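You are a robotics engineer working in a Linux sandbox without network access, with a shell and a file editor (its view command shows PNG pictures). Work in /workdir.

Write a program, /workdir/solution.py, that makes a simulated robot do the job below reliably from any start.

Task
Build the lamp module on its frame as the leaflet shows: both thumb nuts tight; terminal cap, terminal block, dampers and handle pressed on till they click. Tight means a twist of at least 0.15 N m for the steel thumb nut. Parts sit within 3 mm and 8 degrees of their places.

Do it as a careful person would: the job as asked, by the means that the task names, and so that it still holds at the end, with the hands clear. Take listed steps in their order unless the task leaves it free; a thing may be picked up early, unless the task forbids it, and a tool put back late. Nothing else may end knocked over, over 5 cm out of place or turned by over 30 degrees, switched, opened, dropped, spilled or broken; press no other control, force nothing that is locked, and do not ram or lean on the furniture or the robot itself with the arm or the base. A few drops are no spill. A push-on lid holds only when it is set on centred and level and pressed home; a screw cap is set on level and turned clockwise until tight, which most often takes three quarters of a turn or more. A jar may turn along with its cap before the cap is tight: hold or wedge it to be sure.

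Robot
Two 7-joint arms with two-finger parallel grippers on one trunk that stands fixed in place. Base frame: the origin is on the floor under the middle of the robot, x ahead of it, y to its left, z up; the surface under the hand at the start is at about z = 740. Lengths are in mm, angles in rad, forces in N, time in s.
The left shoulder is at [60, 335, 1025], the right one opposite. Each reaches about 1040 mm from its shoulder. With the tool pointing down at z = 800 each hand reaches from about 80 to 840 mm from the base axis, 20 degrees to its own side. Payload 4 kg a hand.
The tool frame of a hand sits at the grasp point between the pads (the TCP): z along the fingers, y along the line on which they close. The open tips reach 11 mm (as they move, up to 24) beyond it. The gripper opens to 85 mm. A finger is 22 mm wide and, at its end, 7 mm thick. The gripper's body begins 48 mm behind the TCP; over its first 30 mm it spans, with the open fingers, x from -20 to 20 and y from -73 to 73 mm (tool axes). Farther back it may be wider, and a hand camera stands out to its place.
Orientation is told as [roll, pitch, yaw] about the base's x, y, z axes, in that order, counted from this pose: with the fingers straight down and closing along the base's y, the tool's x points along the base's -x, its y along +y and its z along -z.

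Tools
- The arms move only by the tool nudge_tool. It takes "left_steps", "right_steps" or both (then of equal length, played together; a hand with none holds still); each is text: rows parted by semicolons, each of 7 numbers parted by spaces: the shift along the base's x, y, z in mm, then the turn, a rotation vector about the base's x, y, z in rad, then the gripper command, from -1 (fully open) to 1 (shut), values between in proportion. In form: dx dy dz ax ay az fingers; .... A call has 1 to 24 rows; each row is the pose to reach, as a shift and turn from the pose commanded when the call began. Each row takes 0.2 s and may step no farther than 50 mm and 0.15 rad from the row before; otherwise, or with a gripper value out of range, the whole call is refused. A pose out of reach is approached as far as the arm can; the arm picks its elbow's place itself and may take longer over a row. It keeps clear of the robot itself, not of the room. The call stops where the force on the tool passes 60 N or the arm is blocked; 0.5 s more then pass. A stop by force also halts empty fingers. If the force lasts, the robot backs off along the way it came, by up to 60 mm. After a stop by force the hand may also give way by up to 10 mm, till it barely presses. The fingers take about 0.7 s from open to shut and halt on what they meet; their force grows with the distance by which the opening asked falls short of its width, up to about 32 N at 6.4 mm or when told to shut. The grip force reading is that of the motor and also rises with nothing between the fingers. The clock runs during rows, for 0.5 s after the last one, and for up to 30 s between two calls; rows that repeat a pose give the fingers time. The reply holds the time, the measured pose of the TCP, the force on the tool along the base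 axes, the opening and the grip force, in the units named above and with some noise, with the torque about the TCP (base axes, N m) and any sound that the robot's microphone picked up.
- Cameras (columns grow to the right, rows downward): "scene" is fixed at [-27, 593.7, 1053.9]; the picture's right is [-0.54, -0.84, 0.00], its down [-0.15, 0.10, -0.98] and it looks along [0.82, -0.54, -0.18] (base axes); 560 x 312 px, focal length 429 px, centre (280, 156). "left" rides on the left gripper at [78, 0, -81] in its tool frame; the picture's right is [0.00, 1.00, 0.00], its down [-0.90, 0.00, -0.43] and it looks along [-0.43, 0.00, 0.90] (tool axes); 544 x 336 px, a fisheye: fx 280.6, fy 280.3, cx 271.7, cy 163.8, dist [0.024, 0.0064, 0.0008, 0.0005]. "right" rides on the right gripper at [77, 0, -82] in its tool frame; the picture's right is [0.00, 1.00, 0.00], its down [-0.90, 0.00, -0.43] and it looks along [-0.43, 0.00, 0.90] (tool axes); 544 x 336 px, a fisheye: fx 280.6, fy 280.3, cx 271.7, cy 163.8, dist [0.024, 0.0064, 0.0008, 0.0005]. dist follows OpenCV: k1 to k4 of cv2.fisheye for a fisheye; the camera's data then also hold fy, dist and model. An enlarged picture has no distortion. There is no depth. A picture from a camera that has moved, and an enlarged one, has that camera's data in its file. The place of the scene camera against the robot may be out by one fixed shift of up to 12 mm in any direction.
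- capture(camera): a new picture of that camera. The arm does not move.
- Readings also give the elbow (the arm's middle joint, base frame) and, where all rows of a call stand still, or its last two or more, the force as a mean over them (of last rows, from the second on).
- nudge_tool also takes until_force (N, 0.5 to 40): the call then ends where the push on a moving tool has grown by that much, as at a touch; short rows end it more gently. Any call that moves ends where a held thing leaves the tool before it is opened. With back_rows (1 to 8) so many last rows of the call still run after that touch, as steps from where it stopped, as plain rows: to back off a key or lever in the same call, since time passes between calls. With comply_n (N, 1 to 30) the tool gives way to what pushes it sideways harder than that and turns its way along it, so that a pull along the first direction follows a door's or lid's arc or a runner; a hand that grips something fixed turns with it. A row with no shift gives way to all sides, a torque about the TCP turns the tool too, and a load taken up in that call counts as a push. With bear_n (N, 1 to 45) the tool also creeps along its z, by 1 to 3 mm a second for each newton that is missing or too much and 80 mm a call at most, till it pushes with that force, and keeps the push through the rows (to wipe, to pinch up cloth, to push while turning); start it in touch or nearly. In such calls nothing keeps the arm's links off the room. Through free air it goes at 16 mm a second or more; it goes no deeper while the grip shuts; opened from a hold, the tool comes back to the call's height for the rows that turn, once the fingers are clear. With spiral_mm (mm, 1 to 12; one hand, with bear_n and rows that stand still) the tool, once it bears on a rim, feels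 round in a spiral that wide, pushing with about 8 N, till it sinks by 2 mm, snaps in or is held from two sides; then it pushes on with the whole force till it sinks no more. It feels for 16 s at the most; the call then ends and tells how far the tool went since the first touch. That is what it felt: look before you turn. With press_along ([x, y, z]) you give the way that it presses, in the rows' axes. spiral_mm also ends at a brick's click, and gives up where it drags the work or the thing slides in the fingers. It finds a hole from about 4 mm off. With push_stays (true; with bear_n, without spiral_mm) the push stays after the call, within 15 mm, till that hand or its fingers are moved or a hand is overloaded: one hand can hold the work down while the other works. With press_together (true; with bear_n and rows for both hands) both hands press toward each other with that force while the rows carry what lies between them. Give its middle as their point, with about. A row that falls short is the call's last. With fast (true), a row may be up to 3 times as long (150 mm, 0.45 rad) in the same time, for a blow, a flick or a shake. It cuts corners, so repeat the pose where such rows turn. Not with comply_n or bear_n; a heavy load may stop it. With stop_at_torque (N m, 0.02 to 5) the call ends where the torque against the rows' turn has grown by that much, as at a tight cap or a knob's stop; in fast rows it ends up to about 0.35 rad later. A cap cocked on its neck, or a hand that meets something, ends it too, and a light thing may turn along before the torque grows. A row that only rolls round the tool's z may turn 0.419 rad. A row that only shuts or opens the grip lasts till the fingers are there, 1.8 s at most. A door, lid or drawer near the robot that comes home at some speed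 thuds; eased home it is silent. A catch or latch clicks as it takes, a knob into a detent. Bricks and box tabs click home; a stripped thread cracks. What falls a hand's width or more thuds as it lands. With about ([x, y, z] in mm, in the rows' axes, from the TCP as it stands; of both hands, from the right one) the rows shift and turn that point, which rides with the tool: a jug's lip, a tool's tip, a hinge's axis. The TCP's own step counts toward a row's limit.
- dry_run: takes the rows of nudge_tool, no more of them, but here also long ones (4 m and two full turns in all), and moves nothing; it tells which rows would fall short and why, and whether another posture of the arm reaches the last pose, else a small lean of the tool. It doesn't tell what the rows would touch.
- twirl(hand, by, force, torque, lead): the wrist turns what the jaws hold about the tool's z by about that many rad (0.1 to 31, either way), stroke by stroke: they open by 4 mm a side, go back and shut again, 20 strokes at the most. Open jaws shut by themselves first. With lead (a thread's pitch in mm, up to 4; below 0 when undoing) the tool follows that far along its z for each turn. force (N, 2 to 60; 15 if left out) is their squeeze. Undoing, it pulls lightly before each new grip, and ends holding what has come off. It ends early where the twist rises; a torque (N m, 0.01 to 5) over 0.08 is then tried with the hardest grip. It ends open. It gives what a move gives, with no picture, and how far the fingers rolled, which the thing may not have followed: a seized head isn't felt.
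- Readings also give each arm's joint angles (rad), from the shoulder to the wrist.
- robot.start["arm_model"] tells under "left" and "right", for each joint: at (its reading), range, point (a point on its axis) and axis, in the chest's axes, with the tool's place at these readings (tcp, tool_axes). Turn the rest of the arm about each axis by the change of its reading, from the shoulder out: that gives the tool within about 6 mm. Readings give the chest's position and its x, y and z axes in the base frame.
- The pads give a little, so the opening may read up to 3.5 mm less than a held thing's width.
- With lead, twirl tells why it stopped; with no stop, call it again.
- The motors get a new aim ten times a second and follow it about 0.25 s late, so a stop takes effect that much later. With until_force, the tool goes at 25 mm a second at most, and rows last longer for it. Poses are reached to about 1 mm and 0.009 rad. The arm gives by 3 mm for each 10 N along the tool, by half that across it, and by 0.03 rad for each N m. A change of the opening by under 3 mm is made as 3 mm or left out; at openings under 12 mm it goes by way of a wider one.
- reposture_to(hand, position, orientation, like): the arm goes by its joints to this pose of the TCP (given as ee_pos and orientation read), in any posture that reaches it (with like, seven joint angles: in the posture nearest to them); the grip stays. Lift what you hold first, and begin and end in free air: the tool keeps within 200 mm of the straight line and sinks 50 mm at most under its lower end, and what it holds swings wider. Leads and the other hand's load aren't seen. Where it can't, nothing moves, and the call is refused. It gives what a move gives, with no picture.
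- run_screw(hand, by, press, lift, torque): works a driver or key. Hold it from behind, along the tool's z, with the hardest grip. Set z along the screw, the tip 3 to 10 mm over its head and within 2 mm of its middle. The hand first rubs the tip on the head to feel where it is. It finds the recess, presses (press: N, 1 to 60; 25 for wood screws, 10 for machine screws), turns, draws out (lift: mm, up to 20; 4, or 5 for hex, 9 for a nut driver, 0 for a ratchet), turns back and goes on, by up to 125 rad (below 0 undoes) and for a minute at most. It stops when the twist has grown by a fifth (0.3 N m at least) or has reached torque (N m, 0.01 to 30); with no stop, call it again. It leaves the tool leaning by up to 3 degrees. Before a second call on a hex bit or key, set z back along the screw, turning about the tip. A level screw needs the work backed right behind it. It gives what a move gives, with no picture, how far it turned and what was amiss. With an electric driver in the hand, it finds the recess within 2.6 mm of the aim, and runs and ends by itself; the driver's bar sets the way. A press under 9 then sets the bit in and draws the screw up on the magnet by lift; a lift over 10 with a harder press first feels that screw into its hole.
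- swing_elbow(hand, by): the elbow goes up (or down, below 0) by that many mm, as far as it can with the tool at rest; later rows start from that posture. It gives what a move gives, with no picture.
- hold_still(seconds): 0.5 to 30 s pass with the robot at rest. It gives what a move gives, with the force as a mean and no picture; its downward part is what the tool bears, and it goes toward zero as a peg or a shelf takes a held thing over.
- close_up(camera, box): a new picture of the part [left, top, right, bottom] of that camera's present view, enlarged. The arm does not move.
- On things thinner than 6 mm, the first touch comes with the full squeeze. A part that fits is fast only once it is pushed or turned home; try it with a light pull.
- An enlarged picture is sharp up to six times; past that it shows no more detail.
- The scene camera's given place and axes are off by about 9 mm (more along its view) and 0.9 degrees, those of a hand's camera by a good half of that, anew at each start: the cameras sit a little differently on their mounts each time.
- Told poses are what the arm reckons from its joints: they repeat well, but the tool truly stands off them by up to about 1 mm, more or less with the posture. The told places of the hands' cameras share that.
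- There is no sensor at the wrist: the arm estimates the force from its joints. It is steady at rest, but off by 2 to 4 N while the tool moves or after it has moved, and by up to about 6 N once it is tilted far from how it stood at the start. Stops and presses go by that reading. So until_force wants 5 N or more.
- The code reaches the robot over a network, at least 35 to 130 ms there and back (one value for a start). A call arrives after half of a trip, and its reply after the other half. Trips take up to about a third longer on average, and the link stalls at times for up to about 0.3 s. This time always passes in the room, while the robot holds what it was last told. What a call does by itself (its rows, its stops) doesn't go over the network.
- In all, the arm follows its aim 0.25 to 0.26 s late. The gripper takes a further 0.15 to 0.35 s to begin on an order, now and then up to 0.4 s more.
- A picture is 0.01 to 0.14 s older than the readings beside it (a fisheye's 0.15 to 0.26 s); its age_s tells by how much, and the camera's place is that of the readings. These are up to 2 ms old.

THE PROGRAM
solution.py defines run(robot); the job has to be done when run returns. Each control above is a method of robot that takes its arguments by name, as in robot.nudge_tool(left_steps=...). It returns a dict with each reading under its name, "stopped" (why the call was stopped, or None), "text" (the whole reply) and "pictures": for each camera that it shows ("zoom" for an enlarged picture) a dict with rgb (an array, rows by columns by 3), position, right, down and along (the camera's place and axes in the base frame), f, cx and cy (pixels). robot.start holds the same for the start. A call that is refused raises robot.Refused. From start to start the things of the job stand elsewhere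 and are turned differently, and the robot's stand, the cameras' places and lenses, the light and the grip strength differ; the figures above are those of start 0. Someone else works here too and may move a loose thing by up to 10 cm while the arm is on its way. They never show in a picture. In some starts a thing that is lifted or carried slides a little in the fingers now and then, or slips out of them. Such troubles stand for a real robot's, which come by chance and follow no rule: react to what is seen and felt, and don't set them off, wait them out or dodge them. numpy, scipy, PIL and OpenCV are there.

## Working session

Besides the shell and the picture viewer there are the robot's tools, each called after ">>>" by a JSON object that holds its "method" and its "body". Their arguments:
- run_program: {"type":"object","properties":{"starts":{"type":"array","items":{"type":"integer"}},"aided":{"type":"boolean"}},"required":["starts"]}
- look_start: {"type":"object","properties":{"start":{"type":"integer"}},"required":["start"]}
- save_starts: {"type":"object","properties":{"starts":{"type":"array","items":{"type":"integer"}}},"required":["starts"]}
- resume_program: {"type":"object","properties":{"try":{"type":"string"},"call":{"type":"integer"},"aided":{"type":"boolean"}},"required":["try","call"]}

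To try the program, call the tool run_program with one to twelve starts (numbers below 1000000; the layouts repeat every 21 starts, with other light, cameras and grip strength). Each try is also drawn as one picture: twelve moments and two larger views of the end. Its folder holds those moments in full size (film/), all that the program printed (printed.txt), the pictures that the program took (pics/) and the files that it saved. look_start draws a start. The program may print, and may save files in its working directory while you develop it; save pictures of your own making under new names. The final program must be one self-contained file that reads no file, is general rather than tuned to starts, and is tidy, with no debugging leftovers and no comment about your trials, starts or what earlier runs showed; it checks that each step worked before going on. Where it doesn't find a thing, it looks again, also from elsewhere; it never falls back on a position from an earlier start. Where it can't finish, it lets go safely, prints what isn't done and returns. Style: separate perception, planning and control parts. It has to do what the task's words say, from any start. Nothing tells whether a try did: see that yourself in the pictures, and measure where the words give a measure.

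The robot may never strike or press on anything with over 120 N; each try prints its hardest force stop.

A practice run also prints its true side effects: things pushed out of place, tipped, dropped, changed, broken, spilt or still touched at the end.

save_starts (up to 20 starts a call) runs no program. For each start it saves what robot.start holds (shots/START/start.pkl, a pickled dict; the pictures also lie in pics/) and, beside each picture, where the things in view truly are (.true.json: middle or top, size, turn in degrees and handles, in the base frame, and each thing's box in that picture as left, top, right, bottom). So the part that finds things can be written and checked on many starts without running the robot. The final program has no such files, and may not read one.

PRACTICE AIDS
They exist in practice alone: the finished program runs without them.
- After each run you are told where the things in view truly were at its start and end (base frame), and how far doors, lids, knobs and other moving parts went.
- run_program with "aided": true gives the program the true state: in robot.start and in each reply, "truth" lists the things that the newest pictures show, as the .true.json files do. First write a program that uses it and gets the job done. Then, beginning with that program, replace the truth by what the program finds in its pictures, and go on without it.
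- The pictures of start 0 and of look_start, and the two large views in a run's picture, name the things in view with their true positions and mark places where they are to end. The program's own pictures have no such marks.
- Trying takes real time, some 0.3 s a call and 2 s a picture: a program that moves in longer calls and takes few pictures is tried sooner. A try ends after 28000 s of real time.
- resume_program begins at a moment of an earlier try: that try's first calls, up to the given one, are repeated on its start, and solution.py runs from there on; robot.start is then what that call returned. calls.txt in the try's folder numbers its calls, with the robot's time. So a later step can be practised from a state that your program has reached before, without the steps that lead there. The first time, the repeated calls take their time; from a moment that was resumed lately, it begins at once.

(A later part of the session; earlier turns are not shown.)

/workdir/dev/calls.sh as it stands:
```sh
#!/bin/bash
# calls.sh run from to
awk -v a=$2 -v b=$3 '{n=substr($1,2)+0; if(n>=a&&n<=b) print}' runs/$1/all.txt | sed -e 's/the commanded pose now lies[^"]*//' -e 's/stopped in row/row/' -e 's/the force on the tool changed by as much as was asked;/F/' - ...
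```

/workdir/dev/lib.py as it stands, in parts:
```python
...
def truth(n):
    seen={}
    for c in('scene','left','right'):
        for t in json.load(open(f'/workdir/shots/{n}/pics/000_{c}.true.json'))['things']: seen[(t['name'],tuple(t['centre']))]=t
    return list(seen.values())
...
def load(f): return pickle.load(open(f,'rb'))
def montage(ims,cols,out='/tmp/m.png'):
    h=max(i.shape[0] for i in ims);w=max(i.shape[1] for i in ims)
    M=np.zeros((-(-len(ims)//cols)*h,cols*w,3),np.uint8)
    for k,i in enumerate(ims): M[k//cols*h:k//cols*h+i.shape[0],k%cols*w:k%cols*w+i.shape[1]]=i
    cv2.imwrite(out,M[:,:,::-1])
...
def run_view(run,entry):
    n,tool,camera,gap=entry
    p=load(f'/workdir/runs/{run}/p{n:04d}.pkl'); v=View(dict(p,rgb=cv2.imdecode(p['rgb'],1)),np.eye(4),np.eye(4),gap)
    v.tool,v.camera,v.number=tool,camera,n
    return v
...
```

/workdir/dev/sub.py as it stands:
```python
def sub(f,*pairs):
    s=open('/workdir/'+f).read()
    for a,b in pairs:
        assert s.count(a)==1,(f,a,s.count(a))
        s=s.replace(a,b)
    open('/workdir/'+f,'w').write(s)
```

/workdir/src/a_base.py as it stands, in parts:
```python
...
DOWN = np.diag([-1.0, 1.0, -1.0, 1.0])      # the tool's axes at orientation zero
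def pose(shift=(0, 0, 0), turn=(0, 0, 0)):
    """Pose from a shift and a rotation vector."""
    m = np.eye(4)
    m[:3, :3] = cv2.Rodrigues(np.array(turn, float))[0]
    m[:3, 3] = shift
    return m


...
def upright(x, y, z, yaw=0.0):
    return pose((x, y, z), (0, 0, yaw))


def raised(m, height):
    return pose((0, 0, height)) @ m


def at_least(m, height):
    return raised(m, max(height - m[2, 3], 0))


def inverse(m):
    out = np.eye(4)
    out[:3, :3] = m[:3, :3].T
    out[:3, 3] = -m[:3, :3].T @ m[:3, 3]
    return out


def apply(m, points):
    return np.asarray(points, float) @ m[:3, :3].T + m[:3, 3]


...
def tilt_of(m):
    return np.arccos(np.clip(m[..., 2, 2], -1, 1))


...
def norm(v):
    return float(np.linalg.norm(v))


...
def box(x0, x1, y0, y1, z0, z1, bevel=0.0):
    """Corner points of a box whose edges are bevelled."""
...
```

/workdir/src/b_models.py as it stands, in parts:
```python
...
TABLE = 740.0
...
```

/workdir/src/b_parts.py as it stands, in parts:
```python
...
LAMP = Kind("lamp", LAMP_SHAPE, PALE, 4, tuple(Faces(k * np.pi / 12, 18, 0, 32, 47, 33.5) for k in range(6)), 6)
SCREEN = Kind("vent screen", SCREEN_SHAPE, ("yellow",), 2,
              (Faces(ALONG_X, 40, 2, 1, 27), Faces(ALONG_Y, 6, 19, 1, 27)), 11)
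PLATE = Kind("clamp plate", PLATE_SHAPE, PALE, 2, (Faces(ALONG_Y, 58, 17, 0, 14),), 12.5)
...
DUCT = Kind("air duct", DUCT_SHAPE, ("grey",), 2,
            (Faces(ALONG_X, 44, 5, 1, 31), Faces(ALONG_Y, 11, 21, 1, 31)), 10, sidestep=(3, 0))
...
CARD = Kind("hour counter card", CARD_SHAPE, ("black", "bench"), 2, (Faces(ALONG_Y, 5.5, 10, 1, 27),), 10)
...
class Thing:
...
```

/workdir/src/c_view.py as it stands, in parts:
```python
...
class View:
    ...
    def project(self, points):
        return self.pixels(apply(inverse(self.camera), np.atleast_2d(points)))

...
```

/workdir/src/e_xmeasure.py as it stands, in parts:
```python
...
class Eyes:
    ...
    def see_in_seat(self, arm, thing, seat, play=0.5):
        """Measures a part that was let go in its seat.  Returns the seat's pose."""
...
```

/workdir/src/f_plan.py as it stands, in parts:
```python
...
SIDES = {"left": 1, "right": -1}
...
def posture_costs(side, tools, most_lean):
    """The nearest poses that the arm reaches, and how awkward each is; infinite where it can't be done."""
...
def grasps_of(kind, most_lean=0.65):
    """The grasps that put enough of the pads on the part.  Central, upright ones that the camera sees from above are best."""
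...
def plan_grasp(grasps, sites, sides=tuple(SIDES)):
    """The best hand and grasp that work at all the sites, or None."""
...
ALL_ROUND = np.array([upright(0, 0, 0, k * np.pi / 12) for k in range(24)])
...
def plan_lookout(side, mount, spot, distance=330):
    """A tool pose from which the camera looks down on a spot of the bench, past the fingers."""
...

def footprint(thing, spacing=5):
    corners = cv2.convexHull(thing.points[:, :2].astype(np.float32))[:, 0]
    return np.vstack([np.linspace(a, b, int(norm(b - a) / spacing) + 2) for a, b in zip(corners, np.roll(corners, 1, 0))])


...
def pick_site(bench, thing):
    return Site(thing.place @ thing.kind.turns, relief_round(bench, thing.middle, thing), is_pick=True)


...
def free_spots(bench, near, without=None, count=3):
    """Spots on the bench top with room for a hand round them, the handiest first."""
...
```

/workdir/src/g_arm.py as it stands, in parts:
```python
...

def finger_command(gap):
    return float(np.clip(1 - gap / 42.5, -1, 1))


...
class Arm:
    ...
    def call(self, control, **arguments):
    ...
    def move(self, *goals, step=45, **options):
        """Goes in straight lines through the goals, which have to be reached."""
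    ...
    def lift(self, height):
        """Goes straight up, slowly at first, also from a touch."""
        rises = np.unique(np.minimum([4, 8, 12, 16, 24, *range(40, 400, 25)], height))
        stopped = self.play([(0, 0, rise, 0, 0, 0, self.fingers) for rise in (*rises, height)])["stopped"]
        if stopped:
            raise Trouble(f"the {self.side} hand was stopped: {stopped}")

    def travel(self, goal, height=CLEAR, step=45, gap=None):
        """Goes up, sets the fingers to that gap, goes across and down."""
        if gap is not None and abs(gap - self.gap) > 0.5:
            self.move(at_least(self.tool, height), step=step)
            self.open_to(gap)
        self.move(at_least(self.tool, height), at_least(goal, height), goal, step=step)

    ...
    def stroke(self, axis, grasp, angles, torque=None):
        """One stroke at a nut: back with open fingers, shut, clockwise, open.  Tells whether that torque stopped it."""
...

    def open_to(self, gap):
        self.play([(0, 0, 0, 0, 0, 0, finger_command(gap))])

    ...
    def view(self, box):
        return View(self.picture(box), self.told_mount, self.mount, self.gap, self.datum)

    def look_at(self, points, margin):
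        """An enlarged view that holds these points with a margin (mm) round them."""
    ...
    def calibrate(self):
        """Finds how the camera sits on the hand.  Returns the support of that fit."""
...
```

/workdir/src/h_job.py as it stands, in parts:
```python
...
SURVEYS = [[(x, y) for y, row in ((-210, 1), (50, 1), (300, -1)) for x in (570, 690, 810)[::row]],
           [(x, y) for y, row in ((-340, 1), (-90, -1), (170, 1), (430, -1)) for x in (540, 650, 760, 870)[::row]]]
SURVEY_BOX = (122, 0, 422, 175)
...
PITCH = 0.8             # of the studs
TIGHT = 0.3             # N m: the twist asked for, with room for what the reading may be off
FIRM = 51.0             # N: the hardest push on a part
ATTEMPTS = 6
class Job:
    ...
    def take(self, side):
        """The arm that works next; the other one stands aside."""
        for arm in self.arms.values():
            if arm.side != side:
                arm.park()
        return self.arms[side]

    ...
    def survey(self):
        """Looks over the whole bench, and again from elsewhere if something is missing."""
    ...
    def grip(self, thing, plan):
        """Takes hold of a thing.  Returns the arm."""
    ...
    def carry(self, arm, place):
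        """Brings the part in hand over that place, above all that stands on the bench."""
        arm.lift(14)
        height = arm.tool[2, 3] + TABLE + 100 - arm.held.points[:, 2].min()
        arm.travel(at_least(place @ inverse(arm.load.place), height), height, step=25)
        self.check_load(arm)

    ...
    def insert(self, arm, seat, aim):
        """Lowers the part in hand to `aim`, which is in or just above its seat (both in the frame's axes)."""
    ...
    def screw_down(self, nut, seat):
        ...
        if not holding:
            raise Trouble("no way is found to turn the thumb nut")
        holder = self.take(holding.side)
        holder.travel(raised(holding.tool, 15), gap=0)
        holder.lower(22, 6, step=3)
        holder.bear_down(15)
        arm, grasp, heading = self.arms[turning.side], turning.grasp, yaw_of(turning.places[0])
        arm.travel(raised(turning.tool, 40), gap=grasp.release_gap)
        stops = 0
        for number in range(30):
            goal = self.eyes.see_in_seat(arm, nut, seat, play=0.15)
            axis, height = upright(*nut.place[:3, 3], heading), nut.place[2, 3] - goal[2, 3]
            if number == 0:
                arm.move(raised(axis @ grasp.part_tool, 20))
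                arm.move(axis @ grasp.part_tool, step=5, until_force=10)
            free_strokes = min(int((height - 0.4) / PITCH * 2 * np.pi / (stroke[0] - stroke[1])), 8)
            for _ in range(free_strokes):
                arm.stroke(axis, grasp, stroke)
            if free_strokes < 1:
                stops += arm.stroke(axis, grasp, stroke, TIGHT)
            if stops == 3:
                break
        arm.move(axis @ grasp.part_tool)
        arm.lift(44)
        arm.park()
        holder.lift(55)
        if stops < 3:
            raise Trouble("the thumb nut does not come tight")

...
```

```bash
cd /workdir
python3 - <<'E'
import sys; sys.path.insert(0,'dev')
from sub import sub
sub('src/f_plan.py',('''def footprint(thing, spacing=5):''','''def plan_side_view(mounts, spot, bearing, slant=0.7):
    """The hand and its pose for a look at a spot, from that bearing and so far off the vertical; None if neither gets there."""
    eye = spot + (TABLE + 200 - spot[2]) * np.array([np.tan(slant) * np.cos(bearing), np.tan(slant) * np.sin(bearing), 1])
    turns = np.array([pose(turn=(0, -lean, 0)) @ way @ DOWN for lean in (0, 0.2, 0.4, 0.6) for way in ALL_ROUND])
    options = []
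    for side, mount in mounts.items():
        tools = np.array([pose(eye - apply(turn, mount[:3, 3])) @ turn for turn in turns])
        for tool, cost in zip(*posture_costs(side, tools, 0.0)):
            across, down, along = apply(inverse(tool @ mount), spot)
            if cost < np.inf and abs(across) < 0.75 * along and -0.42 < down / along < 0.02 and tool[2, 3] > TABLE + 110:
                options.append((cost + (across / along) ** 2 + tilt_of(tool @ DOWN) + (tool[1, 3] * SIDES[side] < 0), side, tool))
    return min(options, key=lambda option: option[0])[1:] if options else None


def footprint(thing, spacing=5):'''))
sub('src/h_job.py',
('''        stops = 0
        for number in range(30):
''','''        for number in range(8):
'''),
('''            free_strokes = min(int((height - 0.4) / PITCH * 2 * np.pi / (stroke[0] - stroke[1])), 8)
            for _ in range(free_strokes):
                arm.stroke(axis, grasp, stroke)
            if free_strokes < 1:
                stops += arm.stroke(axis, grasp, stroke, TIGHT)
            if stops == 3:
                break
''','''            free_strokes = min(int((height - 1.0) / PITCH * 2 * np.pi / np.ptp(stroke)), 10)
            if free_strokes < 2:
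                break
            for _ in range(free_strokes):
                arm.stroke(axis, grasp, stroke)
        tight = arm.tighten(axis, grasp, stroke)
        self.eyes.see_in_seat(arm, nut, seat, play=0.15)
'''),
('''        if stops < 3:
            raise''','''        if not tight:
            raise'''),
('''TIGHT = 0.3             # N m: the twist asked for, with room for what the reading may be off
''',''))
sub('src/g_arm.py',
('''    def open_to(self, gap):''','''    def tighten(self, axis, grasp, angles):
        """Turns a nut on for up to four turns, till the twist stops three strokes running.  Tells whether it did."""
        stops = 0
        for _ in range(int(8 * np.pi / np.ptp(angles))):
            stops = stops + 1 if self.stroke(axis, grasp, angles, TIGHT) else 0
            if stops == 1:
                self.stroke(axis, grasp, angles)        # as hard as the grip allows
            if stops == 3:
                return True
        return False

    def open_to(self, gap):'''),
('''def finger_command(gap):''','''TIGHT = 0.25            # N m: the twist asked for, with room for what the reading may be off


def finger_command(gap):'''))
E
cat > dev/x4.py <<'E'
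def _run(robot):
    """drops parts, then surveys and takes close views"""
    job = Job(robot); job.calibrate(); job.survey(); bench = job.bench
    rng = np.random.default_rng(int(abs(bench.frame.place[0, 3]) * 1000) % 100000)
    order = [t for t in bench.loose if t.kind not in (LAMP, PLATE) or rng.random() < 0.3]
    for thing in order:
        try:
            plan = plan_grasp(grasps_of(thing.kind), [pick_site(bench, thing)])
            if not plan: continue
            arm = job.grip(thing, plan)
            arm.lift(14)
            here = arm.tool[:3, 3]
            spot = here[:2] if thing.kind not in (SCREEN, DUCT, CARD) or rng.random() < .4 else free_spots(bench, here)[0]
            spot = np.array([min(spot[0], 760), spot[1]]) if spot[0] > 760 else spot
            spot[0] = max(spot[0], 590)
            height = rng.uniform(35, 80)
            up = raised(arm.tool, 70); arm.move(up, step=25)
            lean = rng.uniform(0.5, 0.85); way = rng.choice([-1.2, 0, 1.2]) + np.pi / 2
            tool = pose((*spot, TABLE + 40 + height)) @ pose(turn=-lean * np.array([np.cos(way), np.sin(way), 0])) @ pose(-up[:3, 3]) @ up
            arm.move(at_least(tool, up[2, 3]), tool, step=25)
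            arm.open_to(min(job.grasp.width + 25, 85)); arm.call("hold_still", seconds=1.5)
            bench.loose.append(Thing(thing.kind, upright(*spot, TABLE))); arm.load = None
            arm.move(at_least(arm.tool, Arm.CLEAR))
        except Trouble as t:
            print(thing.kind.name, t)
            for arm in job.arms.values():
                arm.load = None
                if arm.tool[2, 3] < Arm.CLEAR - 5: arm.lift(Arm.CLEAR - arm.tool[2, 3])
    data = dict(surveys=[], close=[]); truth = {}
    def note(arm):
        for t in arm.call("hold_still", seconds=0.5).get("truth", []): truth[t["name"], round(t["centre"][0] / 6), round(t["centre"][1] / 6)] = t
    pack = lambda v: (v.number, v.tool, v.camera, v.gap)
    for spots in SURVEYS:
        views = []
        for spot in spots:
            arm = job.take("left" if spot[1] > 0 else "right")
            arm.travel(plan_lookout(arm.side, arm.mount, spot), gap=max(arm.gap, 63))
            views.append(pack(arm.view(SURVEY_BOX))); note(arm)
        data["surveys"].append(views)
    data["truth"] = list(truth.values())
    for t in data["truth"]:
        if t.get("tilt", 0) < 4 or t["centre"][2] < 700 or any(w in t["name"] for w in ("frame", "holder", "leaflet")): continue
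        spot, views = np.array(t["centre"]), []
        for bearing in (0.8, 2.35, -2.35, -0.8):
            plan = plan_side_view({s: a.mount for s, a in job.arms.items()}, spot, bearing)
            if not plan: continue
            try:
                arm = job.take(plan[0]); arm.travel(plan[1], height=min(Arm.CLEAR, plan[1][2, 3]))
                views.append(pack(arm.look_at(spot + box(-15, 15, -15, 15, -10, 10), 12)))
            except Trouble as e: print(e)
        data["close"].append((t, views))
    pickle.dump(data, open("drops.pkl", "wb"))
    print([(t["name"], t.get("tilt"), t["centre"][2]) for t in data["truth"]])
E
python3 dev/build.py dev/devhooks.py dev/x4.py && python3 -c "import solution" && cat dev/lib.py | head -80
```

```text
1957 lines
import json,glob,pickle,sys,time
for f in sorted(glob.glob('/workdir/src/*.py')): exec(compile(open(f).read(),f,'exec'))
NAMES={'front glass':GLASS,'reflector lamp':LAMP,'vent screen':SCREEN,'clamp plate':PLATE,'steel thumb nut':NUT,'terminal cap':CAP,'air duct':DUCT,'terminal block':BLOCK,'hour counter card':CARD,'blue damper':DAMPER,'lamp handle':HANDLE}
def truth(n):
    seen={}
    for c in('scene','left','right'):
        for t in json.load(open(f'/workdir/shots/{n}/pics/000_{c}.true.json'))['things']: seen[(t['name'],tuple(t['centre']))]=t
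    return list(seen.values())
def layout(things):
    parts=[];frame=holder=None
    for t in things:
        p=upright(*t['centre'][:2],t['foot_top_z'][0],np.radians(t['yaw']))
        if t['name']=='lamp frame': frame=p@pose((-3.5,0,0))
        elif t['name']=='slotted parts holder': holder=p
        elif t['name'] in NAMES: parts.append((NAMES[t['name']],p))
    if holder is None:
        d=[p for k,p in parts if k is DUCT][0]; holder=d@upright(0,17,-8,-np.pi/2)
    return frame,holder,parts
def load(f): return pickle.load(open(f,'rb'))
def montage(ims,cols,out='/tmp/m.png'):
    h=max(i.shape[0] for i in ims);w=max(i.shape[1] for i in ims)
    M=np.zeros((-(-len(ims)//cols)*h,cols*w,3),np.uint8)
    for k,i in enumerate(ims): M[k//cols*h:k//cols*h+i.shape[0],k%cols*w:k%cols*w+i.shape[1]]=i
    cv2.imwrite(out,M[:,:,::-1])
def survey_views(n,run='014'):
    d=load(f'/workdir/runs/{run}_start{n}/survey.pkl')
    views=[View(dict(p,rgb=cv2.imdecode(p['rgb'],1)),*d['mounts'][s],gap) for s,p,gap in d['tiles']]
    seen={(t['name'],tuple(t['centre'])):t for t in d['truth']}
    return views,list(seen.values())
def loadall(f):
    out=[]
    with open(f,'rb') as h:
        while True:
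            try: out.append(pickle.load(h))
            except EOFError: return out
def run_view(run,entry):
    n,tool,camera,gap=entry
    p=load(f'/workdir/runs/{run}/p{n:04d}.pkl'); v=View(dict(p,rgb=cv2.imdecode(p['rgb'],1)),np.eye(4),np.eye(4),gap)
    v.tool,v.camera,v.number=tool,camera,n
    return v
def run_fits(run): return loadall(f'/workdir/runs/{run}/fits.pkl')
def shape_of(name): return globals()[name.upper()+'_SHAPE']
def draw(view,shape,place,others=(),k=1,gain=1.0,im=None):
    t=Trace(view,shape,inverse(view.camera)@place,view.screens(others),0.6,3)
    if im is None: im=np.clip(cv2.resize(view.rgb,None,fx=k,fy=k,interpolation=cv2.INTER_CUBIC)*gain,0,255).astype(np.uint8)
    for p,q in zip(t.pixels,t.support(np.zeros(len(t.pixels)))):
        x,y=((p+.5)*k-.5).round().astype(int); im[y,x]=(255,0,0) if q<.4 else (255,255,0)
    return im
```

>>> {"method": "run_program", "body": {"starts": [42,44,47,50,53,56], "aided": true}}

```text
start 42: the program ran to its end; ended at 425 s after 328 calls; force stops 0; side effects: none; picture: runs/019_start42/film.png
truly, at the start (base frame, mm): lamp frame middle [716.0, 59.0, 759.0], turned -100.0 degrees; front glass middle [590.0, 194.0, 745.0], turned -60.0 degrees; vent screen middle [732.0, -183.0, 762.0], turned 7.0 degrees; vent screen middle [736.0, -218.0, 762.0], turned 7.0 degrees; reflector lamp middle [688.0, 227.0, 768.0], turned -103.0 degrees; clamp plate middle [792.0, 351.0, 747.0], turned -57.0 degrees; air duct middle [740.0, -256.0, 764.0], turned 7.0 degrees; hour counter card middle [745.0, -292.0, 762.0], turned 7.0 degrees; steel thumb nut middle [537.0, 168.0, 755.0], turned -117.0 degrees; blue damper middle [576.0, -91.0, 748.0], turned -83.0 degrees; steel thumb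 nut middle [712.0, 386.0, 755.0], turned -94.0 degrees; blue damper middle [633.0, -126.0, 748.0], turned -124.0 degrees; terminal cap middle [845.0, 162.0, 748.0], turned -98.0 degrees; terminal block middle [803.0, -67.0, 752.0], turned -56.0 degrees; lamp handle middle [557.0, -155.0, 759.0], turned -74.0 degrees; slotted parts holder middle [738.0, -238.0, 748.0], turned -83.0 degrees
truly, at the end (base frame, mm): 
damper the left hand fell short
handle the left hand fell short
thumb nut the thumb nut is not where it was
[]

start 44: the program ran to its end; ended at 430 s after 329 calls; force stops 0; side effects: none; picture: runs/019_start44/film.png
truly, at the start (base frame, mm): lamp frame middle [729.0, 22.0, 759.0], turned -98.0 degrees; front glass middle [621.0, 175.0, 745.0], turned -100.0 degrees; vent screen middle [748.0, -180.0, 762.0], turned -6.0 degrees; vent screen middle [744.0, -215.0, 762.0], turned -6.0 degrees; reflector lamp middle [605.0, 84.0, 768.0], turned -80.0 degrees; clamp plate middle [764.0, 310.0, 747.0], turned -111.0 degrees; air duct middle [741.0, -253.0, 764.0], turned -6.0 degrees; hour counter card middle [737.0, -289.0, 762.0], turned -6.0 degrees; steel thumb nut middle [644.0, 270.0, 755.0], turned -101.0 degrees; blue damper middle [543.0, -41.0, 748.0], turned -74.0 degrees; steel thumb nut middle [597.0, 374.0, 755.0], turned -67.0 degrees; blue damper middle [577.0, -93.0, 748.0], turned -108.0 degrees; terminal cap middle [689.0, 167.0, 748.0], turned -94.0 degrees; terminal block middle [621.0, -22.0, 752.0], turned -98.0 degrees; lamp handle middle [656.0, -195.0, 759.0], turned -66.0 degrees; slotted parts holder middle [742.0, -235.0, 748.0], turned -96.0 degrees
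truly, at the end (base frame, mm): 
damper the left hand fell short
damper the left hand fell short
handle the handle is not where it was
[]

start 47: the program ran to its end; ended at 458 s after 349 calls; force stops 0; side effects: relamp nut0 on the floor; picture: runs/019_start47/film.png
truly, at the start (base frame, mm): lamp frame middle [666.0, 55.0, 759.0], turned -118.0 degrees; front glass middle [664.0, 198.0, 745.0], turned -79.0 degrees; vent screen middle [769.0, -153.0, 762.0], turned -3.0 degrees; vent screen middle [767.0, -188.0, 762.0], turned -3.0 degrees; reflector lamp middle [829.0, 104.0, 768.0], turned -108.0 degrees; clamp plate middle [810.0, 317.0, 747.0], turned -99.0 degrees; air duct middle [765.0, -226.0, 764.0], turned -3.0 degrees; hour counter card middle [763.0, -263.0, 762.0], turned -3.0 degrees; steel thumb nut middle [568.0, 271.0, 755.0], turned -127.0 degrees; blue damper middle [574.0, -122.0, 748.0], turned -91.0 degrees; steel thumb nut middle [550.0, 322.0, 755.0], turned -127.0 degrees; blue damper middle [545.0, -45.0, 748.0], turned -105.0 degrees; terminal cap middle [740.0, 236.0, 748.0], turned -91.0 degrees; terminal block middle [791.0, -55.0, 752.0], turned -121.0 degrees; lamp handle middle [637.0, -215.0, 759.0], turned -96.0 degrees; slotted parts holder middle [766.0, -208.0, 748.0], turned -93.0 degrees
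truly, at the end (base frame, mm): 
damper the left hand fell short
thumb nut the left hand fell short
damper the left hand fell short
thumb nut the left hand fell short
[]

start 50: the program ran to its end; ended at 592 s after 408 calls; force stops 0; side effects: none; picture: runs/019_start50/film.png
truly, at the start (base frame, mm): lamp frame middle [741.0, 73.0, 759.0], turned -114.0 degrees; front glass middle [586.0, 152.0, 745.0], turned -120.0 degrees; vent screen middle [742.0, -170.0, 762.0], turned 1.0 degrees; vent screen middle [743.0, -205.0, 762.0], turned 1.0 degrees; reflector lamp middle [702.0, 220.0, 768.0], turned -108.0 degrees; clamp plate middle [750.0, 363.0, 747.0], turned -99.0 degrees; air duct middle [744.0, -243.0, 764.0], turned 1.0 degrees; hour counter card middle [745.0, -280.0, 762.0], turned 1.0 degrees; steel thumb nut middle [551.0, 271.0, 755.0], turned -114.0 degrees; blue damper middle [522.0, -3.0, 748.0], turned -75.0 degrees; steel thumb nut middle [684.0, 385.0, 755.0], turned -84.0 degrees; blue damper middle [631.0, -126.0, 748.0], turned -121.0 degrees; terminal cap middle [803.0, 265.0, 748.0], turned -127.0 degrees; terminal block middle [630.0, -33.0, 752.0], turned -67.0 degrees; lamp handle middle [628.0, -192.0, 759.0], turned -86.0 degrees; slotted parts holder middle [744.0, -225.0, 748.0], turned -89.0 degrees
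truly, at the end (base frame, mm): lamp frame middle [741.0, 73.0, 759.0], turned -114.0 degrees; front glass middle [610.0, 236.0, 745.0], turned -142.0 degrees; vent screen middle [630.0, -139.0, 754.0], turned 0.0 degrees; vent screen middle [668.0, -301.0, 742.0], turned -17.0 degrees; reflector lamp middle [702.0, 220.0, 768.0], turned -108.0 degrees; clamp plate middle [766.0, 320.0, 747.0], turned -104.0 degrees; air duct middle [628.0, -245.0, 756.0], turned 40.0 degrees; hour counter card middle [560.0, -238.0, 742.0], turned -160.0 degrees; steel thumb nut middle [552.0, 272.0, 755.0], turned -95.0 degrees; blue damper middle [522.0, -3.0, 748.0], turned -76.0 degrees; steel thumb nut middle [635.0, 450.0, 750.0], turned 165.0 degrees; blue damper middle [631.0, -126.0, 748.0], turned -121.0 degrees; terminal cap middle [782.0, 249.0, 748.0], turned -137.0 degrees; terminal block middle [754.0, -63.0, 752.0], turned -111.0 degrees; lamp handle middle [677.0, -261.0, 747.0], turned -168.0 degrees; slotted parts holder middle [743.0, -225.0, 748.0], turned -89.0 degrees
damper the right hand was stopped: stopped in row 4 (right hand): the force on the tool changed by as much as was asked; the commanded pose now lies on the row's line, as far along as the tool got
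damper the left hand fell short
thumb nut the left hand fell short
[('lamp frame', 0, 759.0), ('front glass', 0, 745.0), ('vent screen', 0, 754.0), ('vent screen', 90, 742.0), ('reflector lamp', 0, 768.0), ('clamp plate', 0, 747.0), ('air duct', 0, 756.0), ('hour counter card', 90, 742.0), ('steel thumb nut', 0, 755.0), ('blue damper', 0, 748.0), ('steel thumb nut', 80, 750.0), ('blue damper', 0, 748.0), ('terminal cap', 90, 748.0), ('terminal block', 0, 752.0), ('lamp handle', 94, 747.0), ('slotted parts holder', 0, 748.0), ('lamp module leaflet', 0, 873.0)]

start 53: the program ran to its end; ended at 456 s after 335 calls; force stops 0; side effects: relamp damper0 on the floor; picture: runs/019_start53/film.png
truly, at the start (base frame, mm): lamp frame middle [663.0, 42.0, 759.0], turned -86.0 degrees; front glass middle [640.0, 194.0, 745.0], turned -89.0 degrees; vent screen middle [748.0, -183.0, 762.0], turned 3.0 degrees; vent screen middle [750.0, -218.0, 762.0], turned 3.0 degrees; reflector lamp middle [737.0, 197.0, 768.0], turned -80.0 degrees; clamp plate middle [735.0, 298.0, 747.0], turned -80.0 degrees; air duct middle [751.0, -255.0, 764.0], turned 3.0 degrees; hour counter card middle [753.0, -292.0, 762.0], turned 3.0 degrees; steel thumb nut middle [570.0, 242.0, 755.0], turned -74.0 degrees; blue damper middle [576.0, -4.0, 748.0], turned -63.0 degrees; steel thumb nut middle [572.0, 296.0, 755.0], turned -81.0 degrees; blue damper middle [676.0, -127.0, 748.0], turned -86.0 degrees; terminal cap middle [752.0, 104.0, 748.0], turned -123.0 degrees; terminal block middle [708.0, -74.0, 752.0], turned -80.0 degrees; lamp handle middle [661.0, -265.0, 759.0], turned -112.0 degrees
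truly, at the end (base frame, mm): 
damper the left hand fell short
thumb nut the left hand fell short
thumb nut the left hand fell short
[]

start 56: the program ran to its end; ended at 628 s after 433 calls; force stops 0; side effects: relamp handle on the floor; picture: runs/019_start56/film.png
truly, at the start (base frame, mm): lamp frame middle [693.0, 61.0, 759.0], turned -68.0 degrees; front glass middle [536.0, 129.0, 745.0], turned -107.0 degrees; vent screen middle [741.0, -183.0, 762.0], turned 20.0 degrees; vent screen middle [753.0, -216.0, 762.0], turned 20.0 degrees; reflector lamp middle [751.0, 213.0, 768.0], turned -93.0 degrees; clamp plate middle [747.0, 365.0, 747.0], turned -81.0 degrees; air duct middle [766.0, -252.0, 764.0], turned 20.0 degrees; hour counter card middle [778.0, -286.0, 762.0], turned 20.0 degrees; steel thumb nut middle [544.0, 248.0, 755.0], turned -53.0 degrees; blue damper middle [657.0, -130.0, 748.0], turned -127.0 degrees; steel thumb nut middle [663.0, 379.0, 755.0], turned -84.0 degrees; blue damper middle [580.0, -37.0, 748.0], turned -62.0 degrees; terminal cap middle [699.0, 246.0, 748.0], turned -93.0 degrees; terminal block middle [791.0, -71.0, 752.0], turned -82.0 degrees; lamp handle middle [539.0, -145.0, 759.0], turned -54.0 degrees
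truly, at the end (base frame, mm): lamp frame middle [693.0, 61.0, 759.0], turned -68.0 degrees; front glass middle [560.0, 133.0, 745.0], turned -134.0 degrees; vent screen middle [741.0, -180.0, 766.0], turned 23.0 degrees; vent screen middle [699.0, -244.0, 742.0], turned 149.0 degrees; reflector lamp middle [767.0, 191.0, 768.0], turned -77.0 degrees; clamp plate middle [747.0, 365.0, 747.0], turned -81.0 degrees; air duct middle [732.0, -309.0, 751.0], turned 42.0 degrees; hour counter card middle [830.0, -249.0, 742.0], turned -159.0 degrees; steel thumb nut middle [545.0, 248.0, 755.0], turned -65.0 degrees; blue damper middle [695.0, -122.0, 747.0], turned 0.0 degrees; steel thumb nut middle [712.0, 242.0, 750.0], turned -165.0 degrees; blue damper middle [515.0, -1.0, 747.0], turned 61.0 degrees; terminal cap middle [850.0, 215.0, 748.0], turned 31.0 degrees; terminal block middle [828.0, -72.0, 747.0], turned 71.0 degrees; lamp handle middle [23.0, 247.0, 6.0], turned -76.0 degrees; slotted parts holder middle [759.0, -234.0, 748.0], turned -70.0 degrees
vent screen the right hand was stopped: stopped in row 4 (right hand): the held thing left the tool; the commanded pose is now the measured one
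damper the left hand fell short
thumb nut the left hand fell short
handle the left hand fell short
front glass the left hand fell short
[('lamp frame', 0, 759.0), ('front glass', 0, 745.0), ('vent screen', 16, 766.0), ('vent screen', 90, 742.0), ('reflector lamp', 0, 768.0), ('clamp plate', 0, 747.0), ('air duct', 86, 751.0), ('hour counter card', 90, 742.0), ('steel thumb nut', 0, 755.0), ('blue damper', 90, 747.0), ('steel thumb nut', 80, 750.0), ('blue damper', 90, 747.0), ('terminal cap', 90, 748.0), ('terminal block', 90, 747.0), ('lamp handle', 90, 6.0), ('slotted parts holder', 0, 748.0), ('lamp module leaflet', 0, 873.0)]
```

View /workdir/runs/019_start42/film.png

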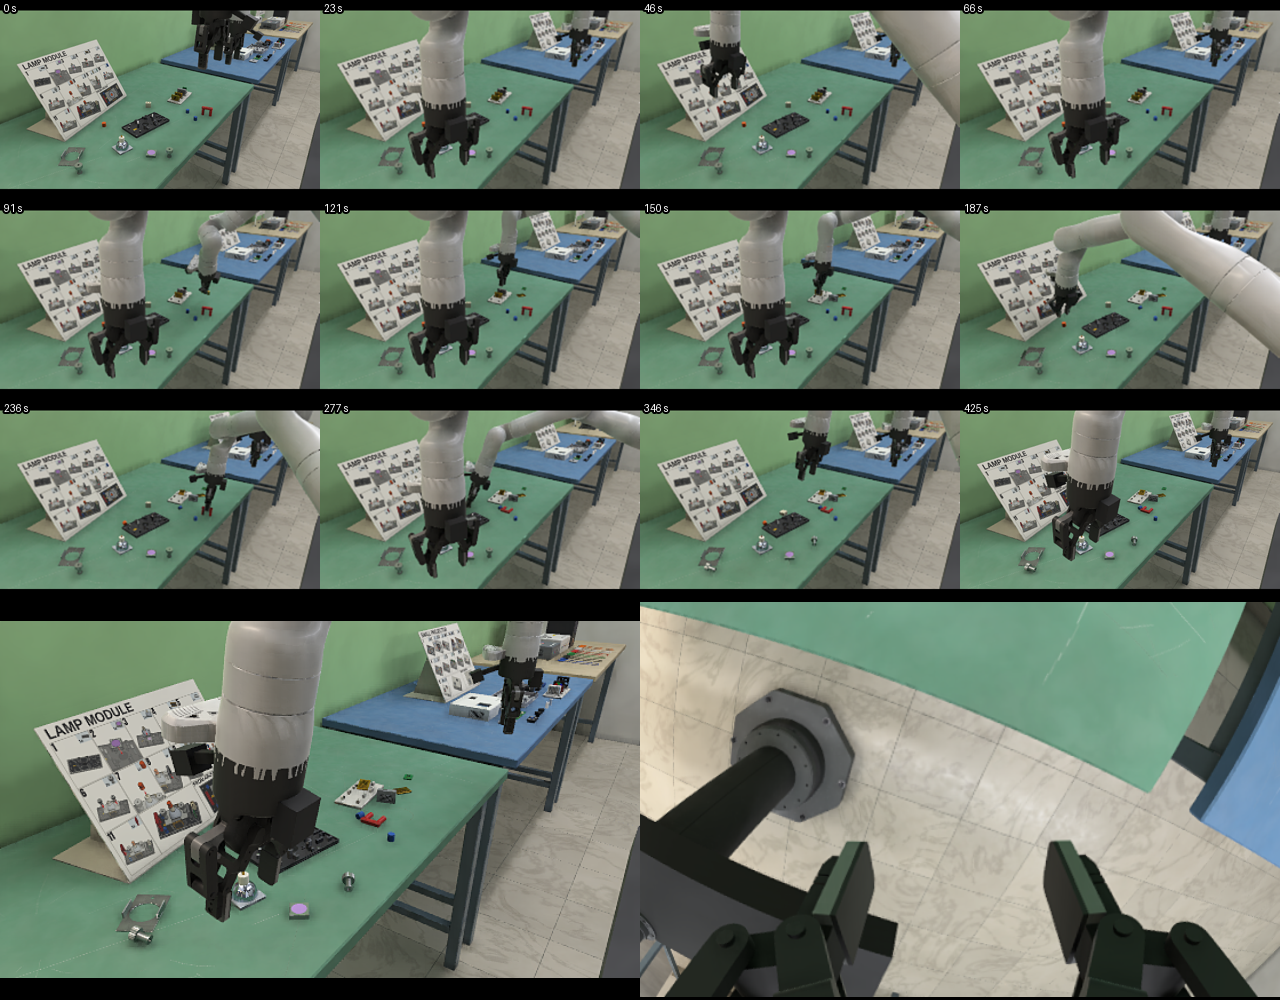

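```bash
cd /workdir && grep -h "short\|reach\|limit" runs/019_*/all.txt | cut -c1-330 | head -20; python3 - <<'E'
import pickle
h=open('runs/019_start42/truths.pkl','rb'); out=[]
while True:
    try: n,t=pickle.load(h); out.append((n,len(t)))
    except EOFError: break
print([x for i,x in enumerate(out) if i==0 or out[i-1][1]!=x[1]])
E
```

```text
[(1, 16), (96, 0)]
```

```bash
cd /workdir && dev/calls.sh 019_start42 92 98; sed -n 92,98p runs/019_start42/calls.txt | cut -c1-200; grep -n "TROUBLE" runs/019_start4[27]/log.txt; python3 - <<'E'
import pickle
d=pickle.load(open('shots/0/start.pkl','rb'))
for j in d['arm_model']['left']['joints']: print(j)
E
grep -h "GRIP" runs/019_start47/log.txt | cut -c1-150
```

```text
#93 t=129.1 r {} pos=[738.7, -256.6, 800.0] yaw=-3.03 F=[0.2, -1.0, 1.8] gap=10.8 []
#94 t=130.4 r {} pos=[738.3, -256.1, 870.1] yaw=-3.03 F=[0.3, -0.2, 1.0] gap=10.8 []
#95 t=133.4 r {} pos=[590.1, -289.9, 818.5] yaw=-3.135 F=[1.2, 0.1, 2.4] gap=10.8 []
#96 t=134.9 r {} pos=[590.2, -290.0, 818.7] yaw=-3.135 F=[1.2, 0.0, 2.5] gap=35.6 []
#97 t=137.0 r hold_ {'seconds': 1.5} pos=[590.2, -290.0, 818.7] yaw=-3.135 F=[1.3, 0.1, 2.5] gap=35.6 []
#98 t=138.1 r {} pos=[590.6, -290.2, 876.2] yaw=-3.135 F=[1.5, -0.4, 0.9] gap=35.6 []
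92 127.5 s close_up
93 129.1 s nudge_tool
94 130.4 s nudge_tool
95 133.4 s nudge_tool
96 134.9 s nudge_tool
97 137.0 s hold_still
98 138.1 s nudge_tool
runs/019_start42/log.txt:57:!! TROUBLE #221 in grip: the thumb nut is not where it was
  GRIP #52 t=69 hour counter card(763.32 -263.85 748.14 | 0.000 0.000 -0.050) plan[right w5.5 tip[0. 0. 9.] lean0.09 c0.5]
  GRIP #68 t=93 vent screen(767.14 -188.45 747.79 | 0.000 -0.001 -0.042) plan[right w6 tip[0. 0. 9.] lean0.09 c0.6]
  GRIP #83 t=115 air duct(765.26 -227.80 748.26 | 0.000 0.000 -0.049) plan[right w11 tip[ 0.  0. 13.] lean0.09 c0.5]
  GRIP #98 t=136 vent screen(769.13 -154.08 747.97 | 0.000 -0.000 -0.044) plan[right w6 tip[ 0.  0. 15.] lean0.18 c0.7]
  GRIP #113 t=156 terminal cap(738.80 235.99 739.92 | 0.000 0.000 -0.000) plan[left w16 tip[0. 0. 3.] lean0.00 c1.2]
  GRIP #129 t=181 damper(573.80 -122.40 739.94 | 0.000 -0.000 0.000) plan[left w15 tip[0. 0. 3.] lean0.00 c1.2]
  GRIP #141 t=199 thumb nut(548.97 322.48 739.90 | 0.000 -0.000 0.000) plan[left w22.6 tip[ 0.   0.  19.5] lean0.00 c1.1]
  GRIP #154 t=215 damper(544.75 -44.49 739.72 | 0.000 0.000 0.000) plan[left w15 tip[0. 0. 3.] lean0.00 c1.2]
  GRIP #166 t=231 thumb nut(567.24 271.32 739.90 | 0.000 0.000 -0.000) plan[left w22.6 tip[ 0.   0.  19.5] lean0.00 c1.1]
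  GRIP #179 t=247 handle(637.01 -215.29 739.94 | 0.000 0.000 1.458) plan[right w12 tip[ 0.   0.  27.5] lean0.09 c0.8]
  GRIP #195 t=270 clamp plate(808.45 317.30 738.77 | 0.000 0.000 1.408) plan[left w58 tip[-4.   0.   9.5] lean0.27 c5.5]
  GRIP #211 t=297 front glass(663.08 198.67 739.60 | 0.000 -0.000 0.198) plan[left w32 tip[0. 0. 3.] lean0.00 c1.2]
  GRIP #227 t=325 terminal block(790.53 -55.08 739.43 | -0.000 0.000 1.012) plan[right w24 tip[-2.  0.  8.] lean0.36 c0.9]Traceback (most recent call last):
  File "<stdin>", line 3, in <module>
KeyError: 'joints'
```

```bash
cd /workdir && python3 - <<'E'
import pickle
d=pickle.load(open('shots/0/start.pkl','rb'))
m=d['arm_model']['left']; print(type(m), list(m) if isinstance(m,dict) else len(m))
import pprint; pprint.pprint(m,width=170)
E
dev/calls.sh 019_start47 138 166;  ls runs/019_start42/pics | head -5; ls runs/019_start42/pics | grep -v zoom | head
```

```text
<class 'dict'> ['at', 'range', 'point', 'axis', 'slides', 'tcp', 'tool_axes']
{'at': [-0.01065, 0.32097, -0.636, 1.48423, 0.19111, 1.3994, 2.50786],
 'axis': [[0.0, 0.0, -1.0],
          [-0.0107, 0.9999, 0.0],
          [0.3155, 0.0034, 0.9489],
          [0.555, 0.8105, -0.1874],
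          [0.7941, -0.5833, -0.1708],
          [0.592, 0.806, -0.0002],
          [-0.0004, 0.0, -1.0]],
 'point': [[60.0, 330.0, -128.4], [59.9, 335.4, 0.0], [126.2, 342.5, 199.6], [189.1, 338.0, 400.5], [351.0, 211.3, 366.1], [435.1, 149.3, 348.0], [434.9, 149.2, 180.5]],
 'range': [[-3.05433, 3.05433], [-2.19911, 2.19911], [-3.05433, 3.05433], [0.03491, 2.53073], [-3.05433, 3.05433], [-2.04204, 2.04204], [-3.05433, 3.05433]],
 'slides': [False, False, False, False, False, False, False],
 'tcp': [434.8, 149.2, 38.5],
 'tool_axes': [[-1.0, -0.0002, 0.0004], [-0.0002, 1.0, 0.0], [-0.0004, 0.0, -1.0]]}
#139 t=195.7 l {} pos=[573.3, -121.8, 781.5] yaw=0.79 F=[-0.1, 2.0, -1.1] gap=15.0 []
#140 t=197.0 l {} pos=[572.6, -122.2, 851.4] yaw=0.79 F=[0.3, -0.6, 0.5] gap=15.0 []
#141 t=198.8 l {} pos=[572.7, -122.1, 874.0] yaw=0.79 F=[0.0, 0.4, 0.2] gap=15.0 []
#142 t=199.7 l {} pos=[572.7, -122.0, 874.0] yaw=0.79 F=[0.1, 0.3, 0.2] gap=15.0 []
#143 t=201.1 l {} pos=[572.9, -122.2, 875.3] yaw=0.79 F=[0.2, -0.5, 1.0] gap=32.6 ['heard: thud']
#144 t=204.5 l {} pos=[549.5, 322.6, 822.4] yaw=1.567 F=[-2.1, -0.8, 1.2] gap=32.6 []
#145 t=205.5 l hold_ {'seconds': 0.5} pos=[549.3, 322.7, 822.2] yaw=1.567 F=[-2.3, -0.8, 1.1] gap=32.6 []
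#147 t=206.6 l {} pos=[549.0, 322.9, 811.4] yaw=1.572 F=[-0.4, 0.4, -0.5] gap=32.6 []
#148 t=208.6 l {uf: 10} pos=[549.4, 322.6, 783.5] yaw=1.573 F=[-0.1, 0.5, 1.5] gap=32.6 []
#149 t=209.7 l {} pos=[549.5, 322.6, 783.7] yaw=1.573 F=[-0.3, 0.6, 1.8] gap=22.8 []
#150 t=210.8 l hold_ {'seconds': 0.5} pos=[549.5, 322.6, 783.7] yaw=1.573 F=[-0.2, 0.6, 1.9] gap=22.8 []
#152 t=212.4 l {} pos=[550.2, 322.1, 797.9] yaw=1.573 F=[-0.8, 2.6, -0.5] gap=22.8 []
#153 t=213.8 l {} pos=[549.8, 321.9, 867.6] yaw=1.573 F=[-0.1, 0.2, -1.9] gap=22.8 []
#154 t=214.9 l {} pos=[549.9, 322.1, 874.5] yaw=1.573 F=[0.0, 1.5, -1.7] gap=22.8 []
#155 t=216.7 l {} pos=[549.8, 322.2, 874.3] yaw=1.573 F=[0.0, 1.5, -1.4] gap=24.5 ['heard: thud']
#156 t=220.2 l {} pos=[544.9, -44.3, 805.9] yaw=0.782 F=[0.1, 1.6, 0.9] gap=24.5 []
#157 t=221.3 l hold_ {'seconds': 0.5} pos=[545.0, -44.3, 806.3] yaw=0.782 F=[0.1, 1.5, 0.9] gap=24.5 []
#159 t=222.5 l {} pos=[544.1, -44.8, 795.0] yaw=0.782 F=[-0.2, 0.4, -0.4] gap=24.5 []
#160 t=224.4 l {uf: 10} pos=[545.0, -45.0, 766.6] yaw=0.791 F=[0.0, 0.0, 0.2] gap=24.5 []
#161 t=225.6 l {} pos=[545.3, -44.7, 766.9] yaw=0.789 F=[0.1, 0.5, -0.5] gap=15.0 []
#162 t=226.6 l hold_ {'seconds': 0.5} pos=[545.3, -44.7, 766.9] yaw=0.789 F=[0.1, 0.5, -0.7] gap=15.0 []
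#164 t=228.2 l {} pos=[545.8, -45.0, 780.6] yaw=0.789 F=[-0.9, 0.3, -0.5] gap=15.0 []
#165 t=229.6 l {} pos=[545.0, -44.8, 851.0] yaw=0.791 F=[-1.4, 0.2, 0.4] gap=15.0 []
#166 t=231.3 l {} pos=[545.5, -44.9, 874.3] yaw=0.789 F=[-0.2, 0.1, 0.0] gap=15.0 []
000_left.json
000_left.png
000_right.json
000_right.png
000_scene.json
000_left.json
000_left.png
000_right.json
000_right.png
000_scene.json
000_scene.png
```

```bash
cd /workdir && cat > dev/dv.py <<'E'
import sys; sys.path.insert(0,'/workdir/dev')
from lib import *
run=sys.argv[1]; want=sys.argv[2].split(',') if len(sys.argv)>2 else None
d=load(f'/workdir/runs/{run}/drops.pkl'); ims=[]
for t,views in d['close']:
    if want and not any(w in t['name'] for w in want): continue
    print(t['name'],t['centre'],t['tilt'],t['yaw'],len(views))
    for k in range(4):
        if k>=len(views): ims.append(np.zeros((280,280,3),np.uint8)); continue
        v=run_view(run,views[k]); c=v.project(np.array(t['centre']))[0]; r=int(27*v.focal[0]/norm(v.camera[:3,3]-t['centre']))
        ims.append(cv2.resize(cv2.getRectSubPix(v.rgb,(2*r,2*r),tuple(map(float,c))),(280,280),interpolation=cv2.INTER_CUBIC))
montage(ims,4)
E
python3 dev/dv.py 019_start56 duct,card,damper,screen
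```

```text
vent screen [741.0, -180.0, 766.0] 16 23.0 2
vent screen [699.0, -244.0, 742.0] 90 149.0 3
air duct [732.0, -309.0, 751.0] 86 42.0 2
hour counter card [830.0, -249.0, 742.0] 90 -159.0 2
blue damper [695.0, -122.0, 747.0] 90 0.0 3
blue damper [515.0, -1.0, 747.0] 90 61.0 4
```

View /tmp/m.png

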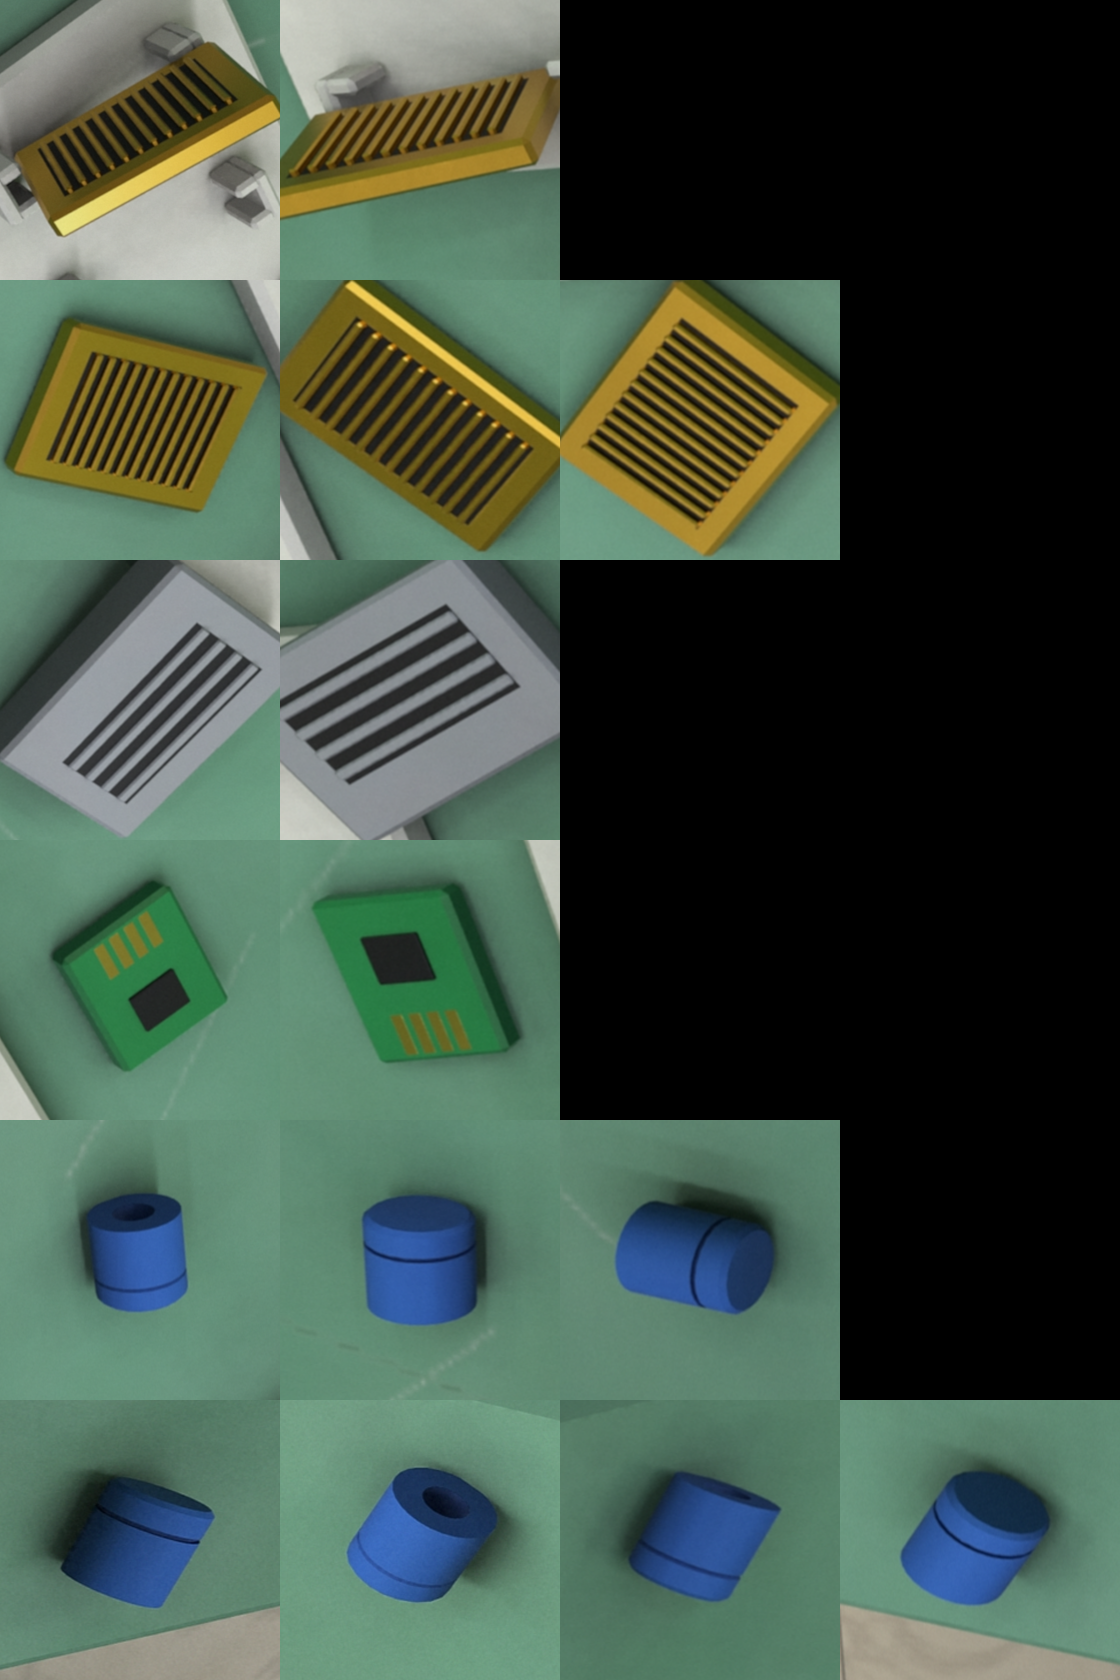

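```bash
cd /workdir && python3 dev/dv.py 019_start56 nut,cap,block; cp /tmp/m.png /tmp/a.png; python3 dev/dv.py 019_start50 nut,handle; python3 - <<'E'
import cv2,numpy as np
cv2.imwrite('/tmp/m.png',np.vstack([cv2.imread('/tmp/a.png'),cv2.imread('/tmp/m.png')]))
E
```

```text
steel thumb nut [712.0, 242.0, 750.0] 80 -165.0 3
terminal cap [850.0, 215.0, 748.0] 90 31.0 2
terminal block [828.0, -72.0, 747.0] 90 71.0 2
steel thumb nut [635.0, 450.0, 750.0] 80 165.0 4
lamp handle [677.0, -261.0, 747.0] 94 -168.0 4
```

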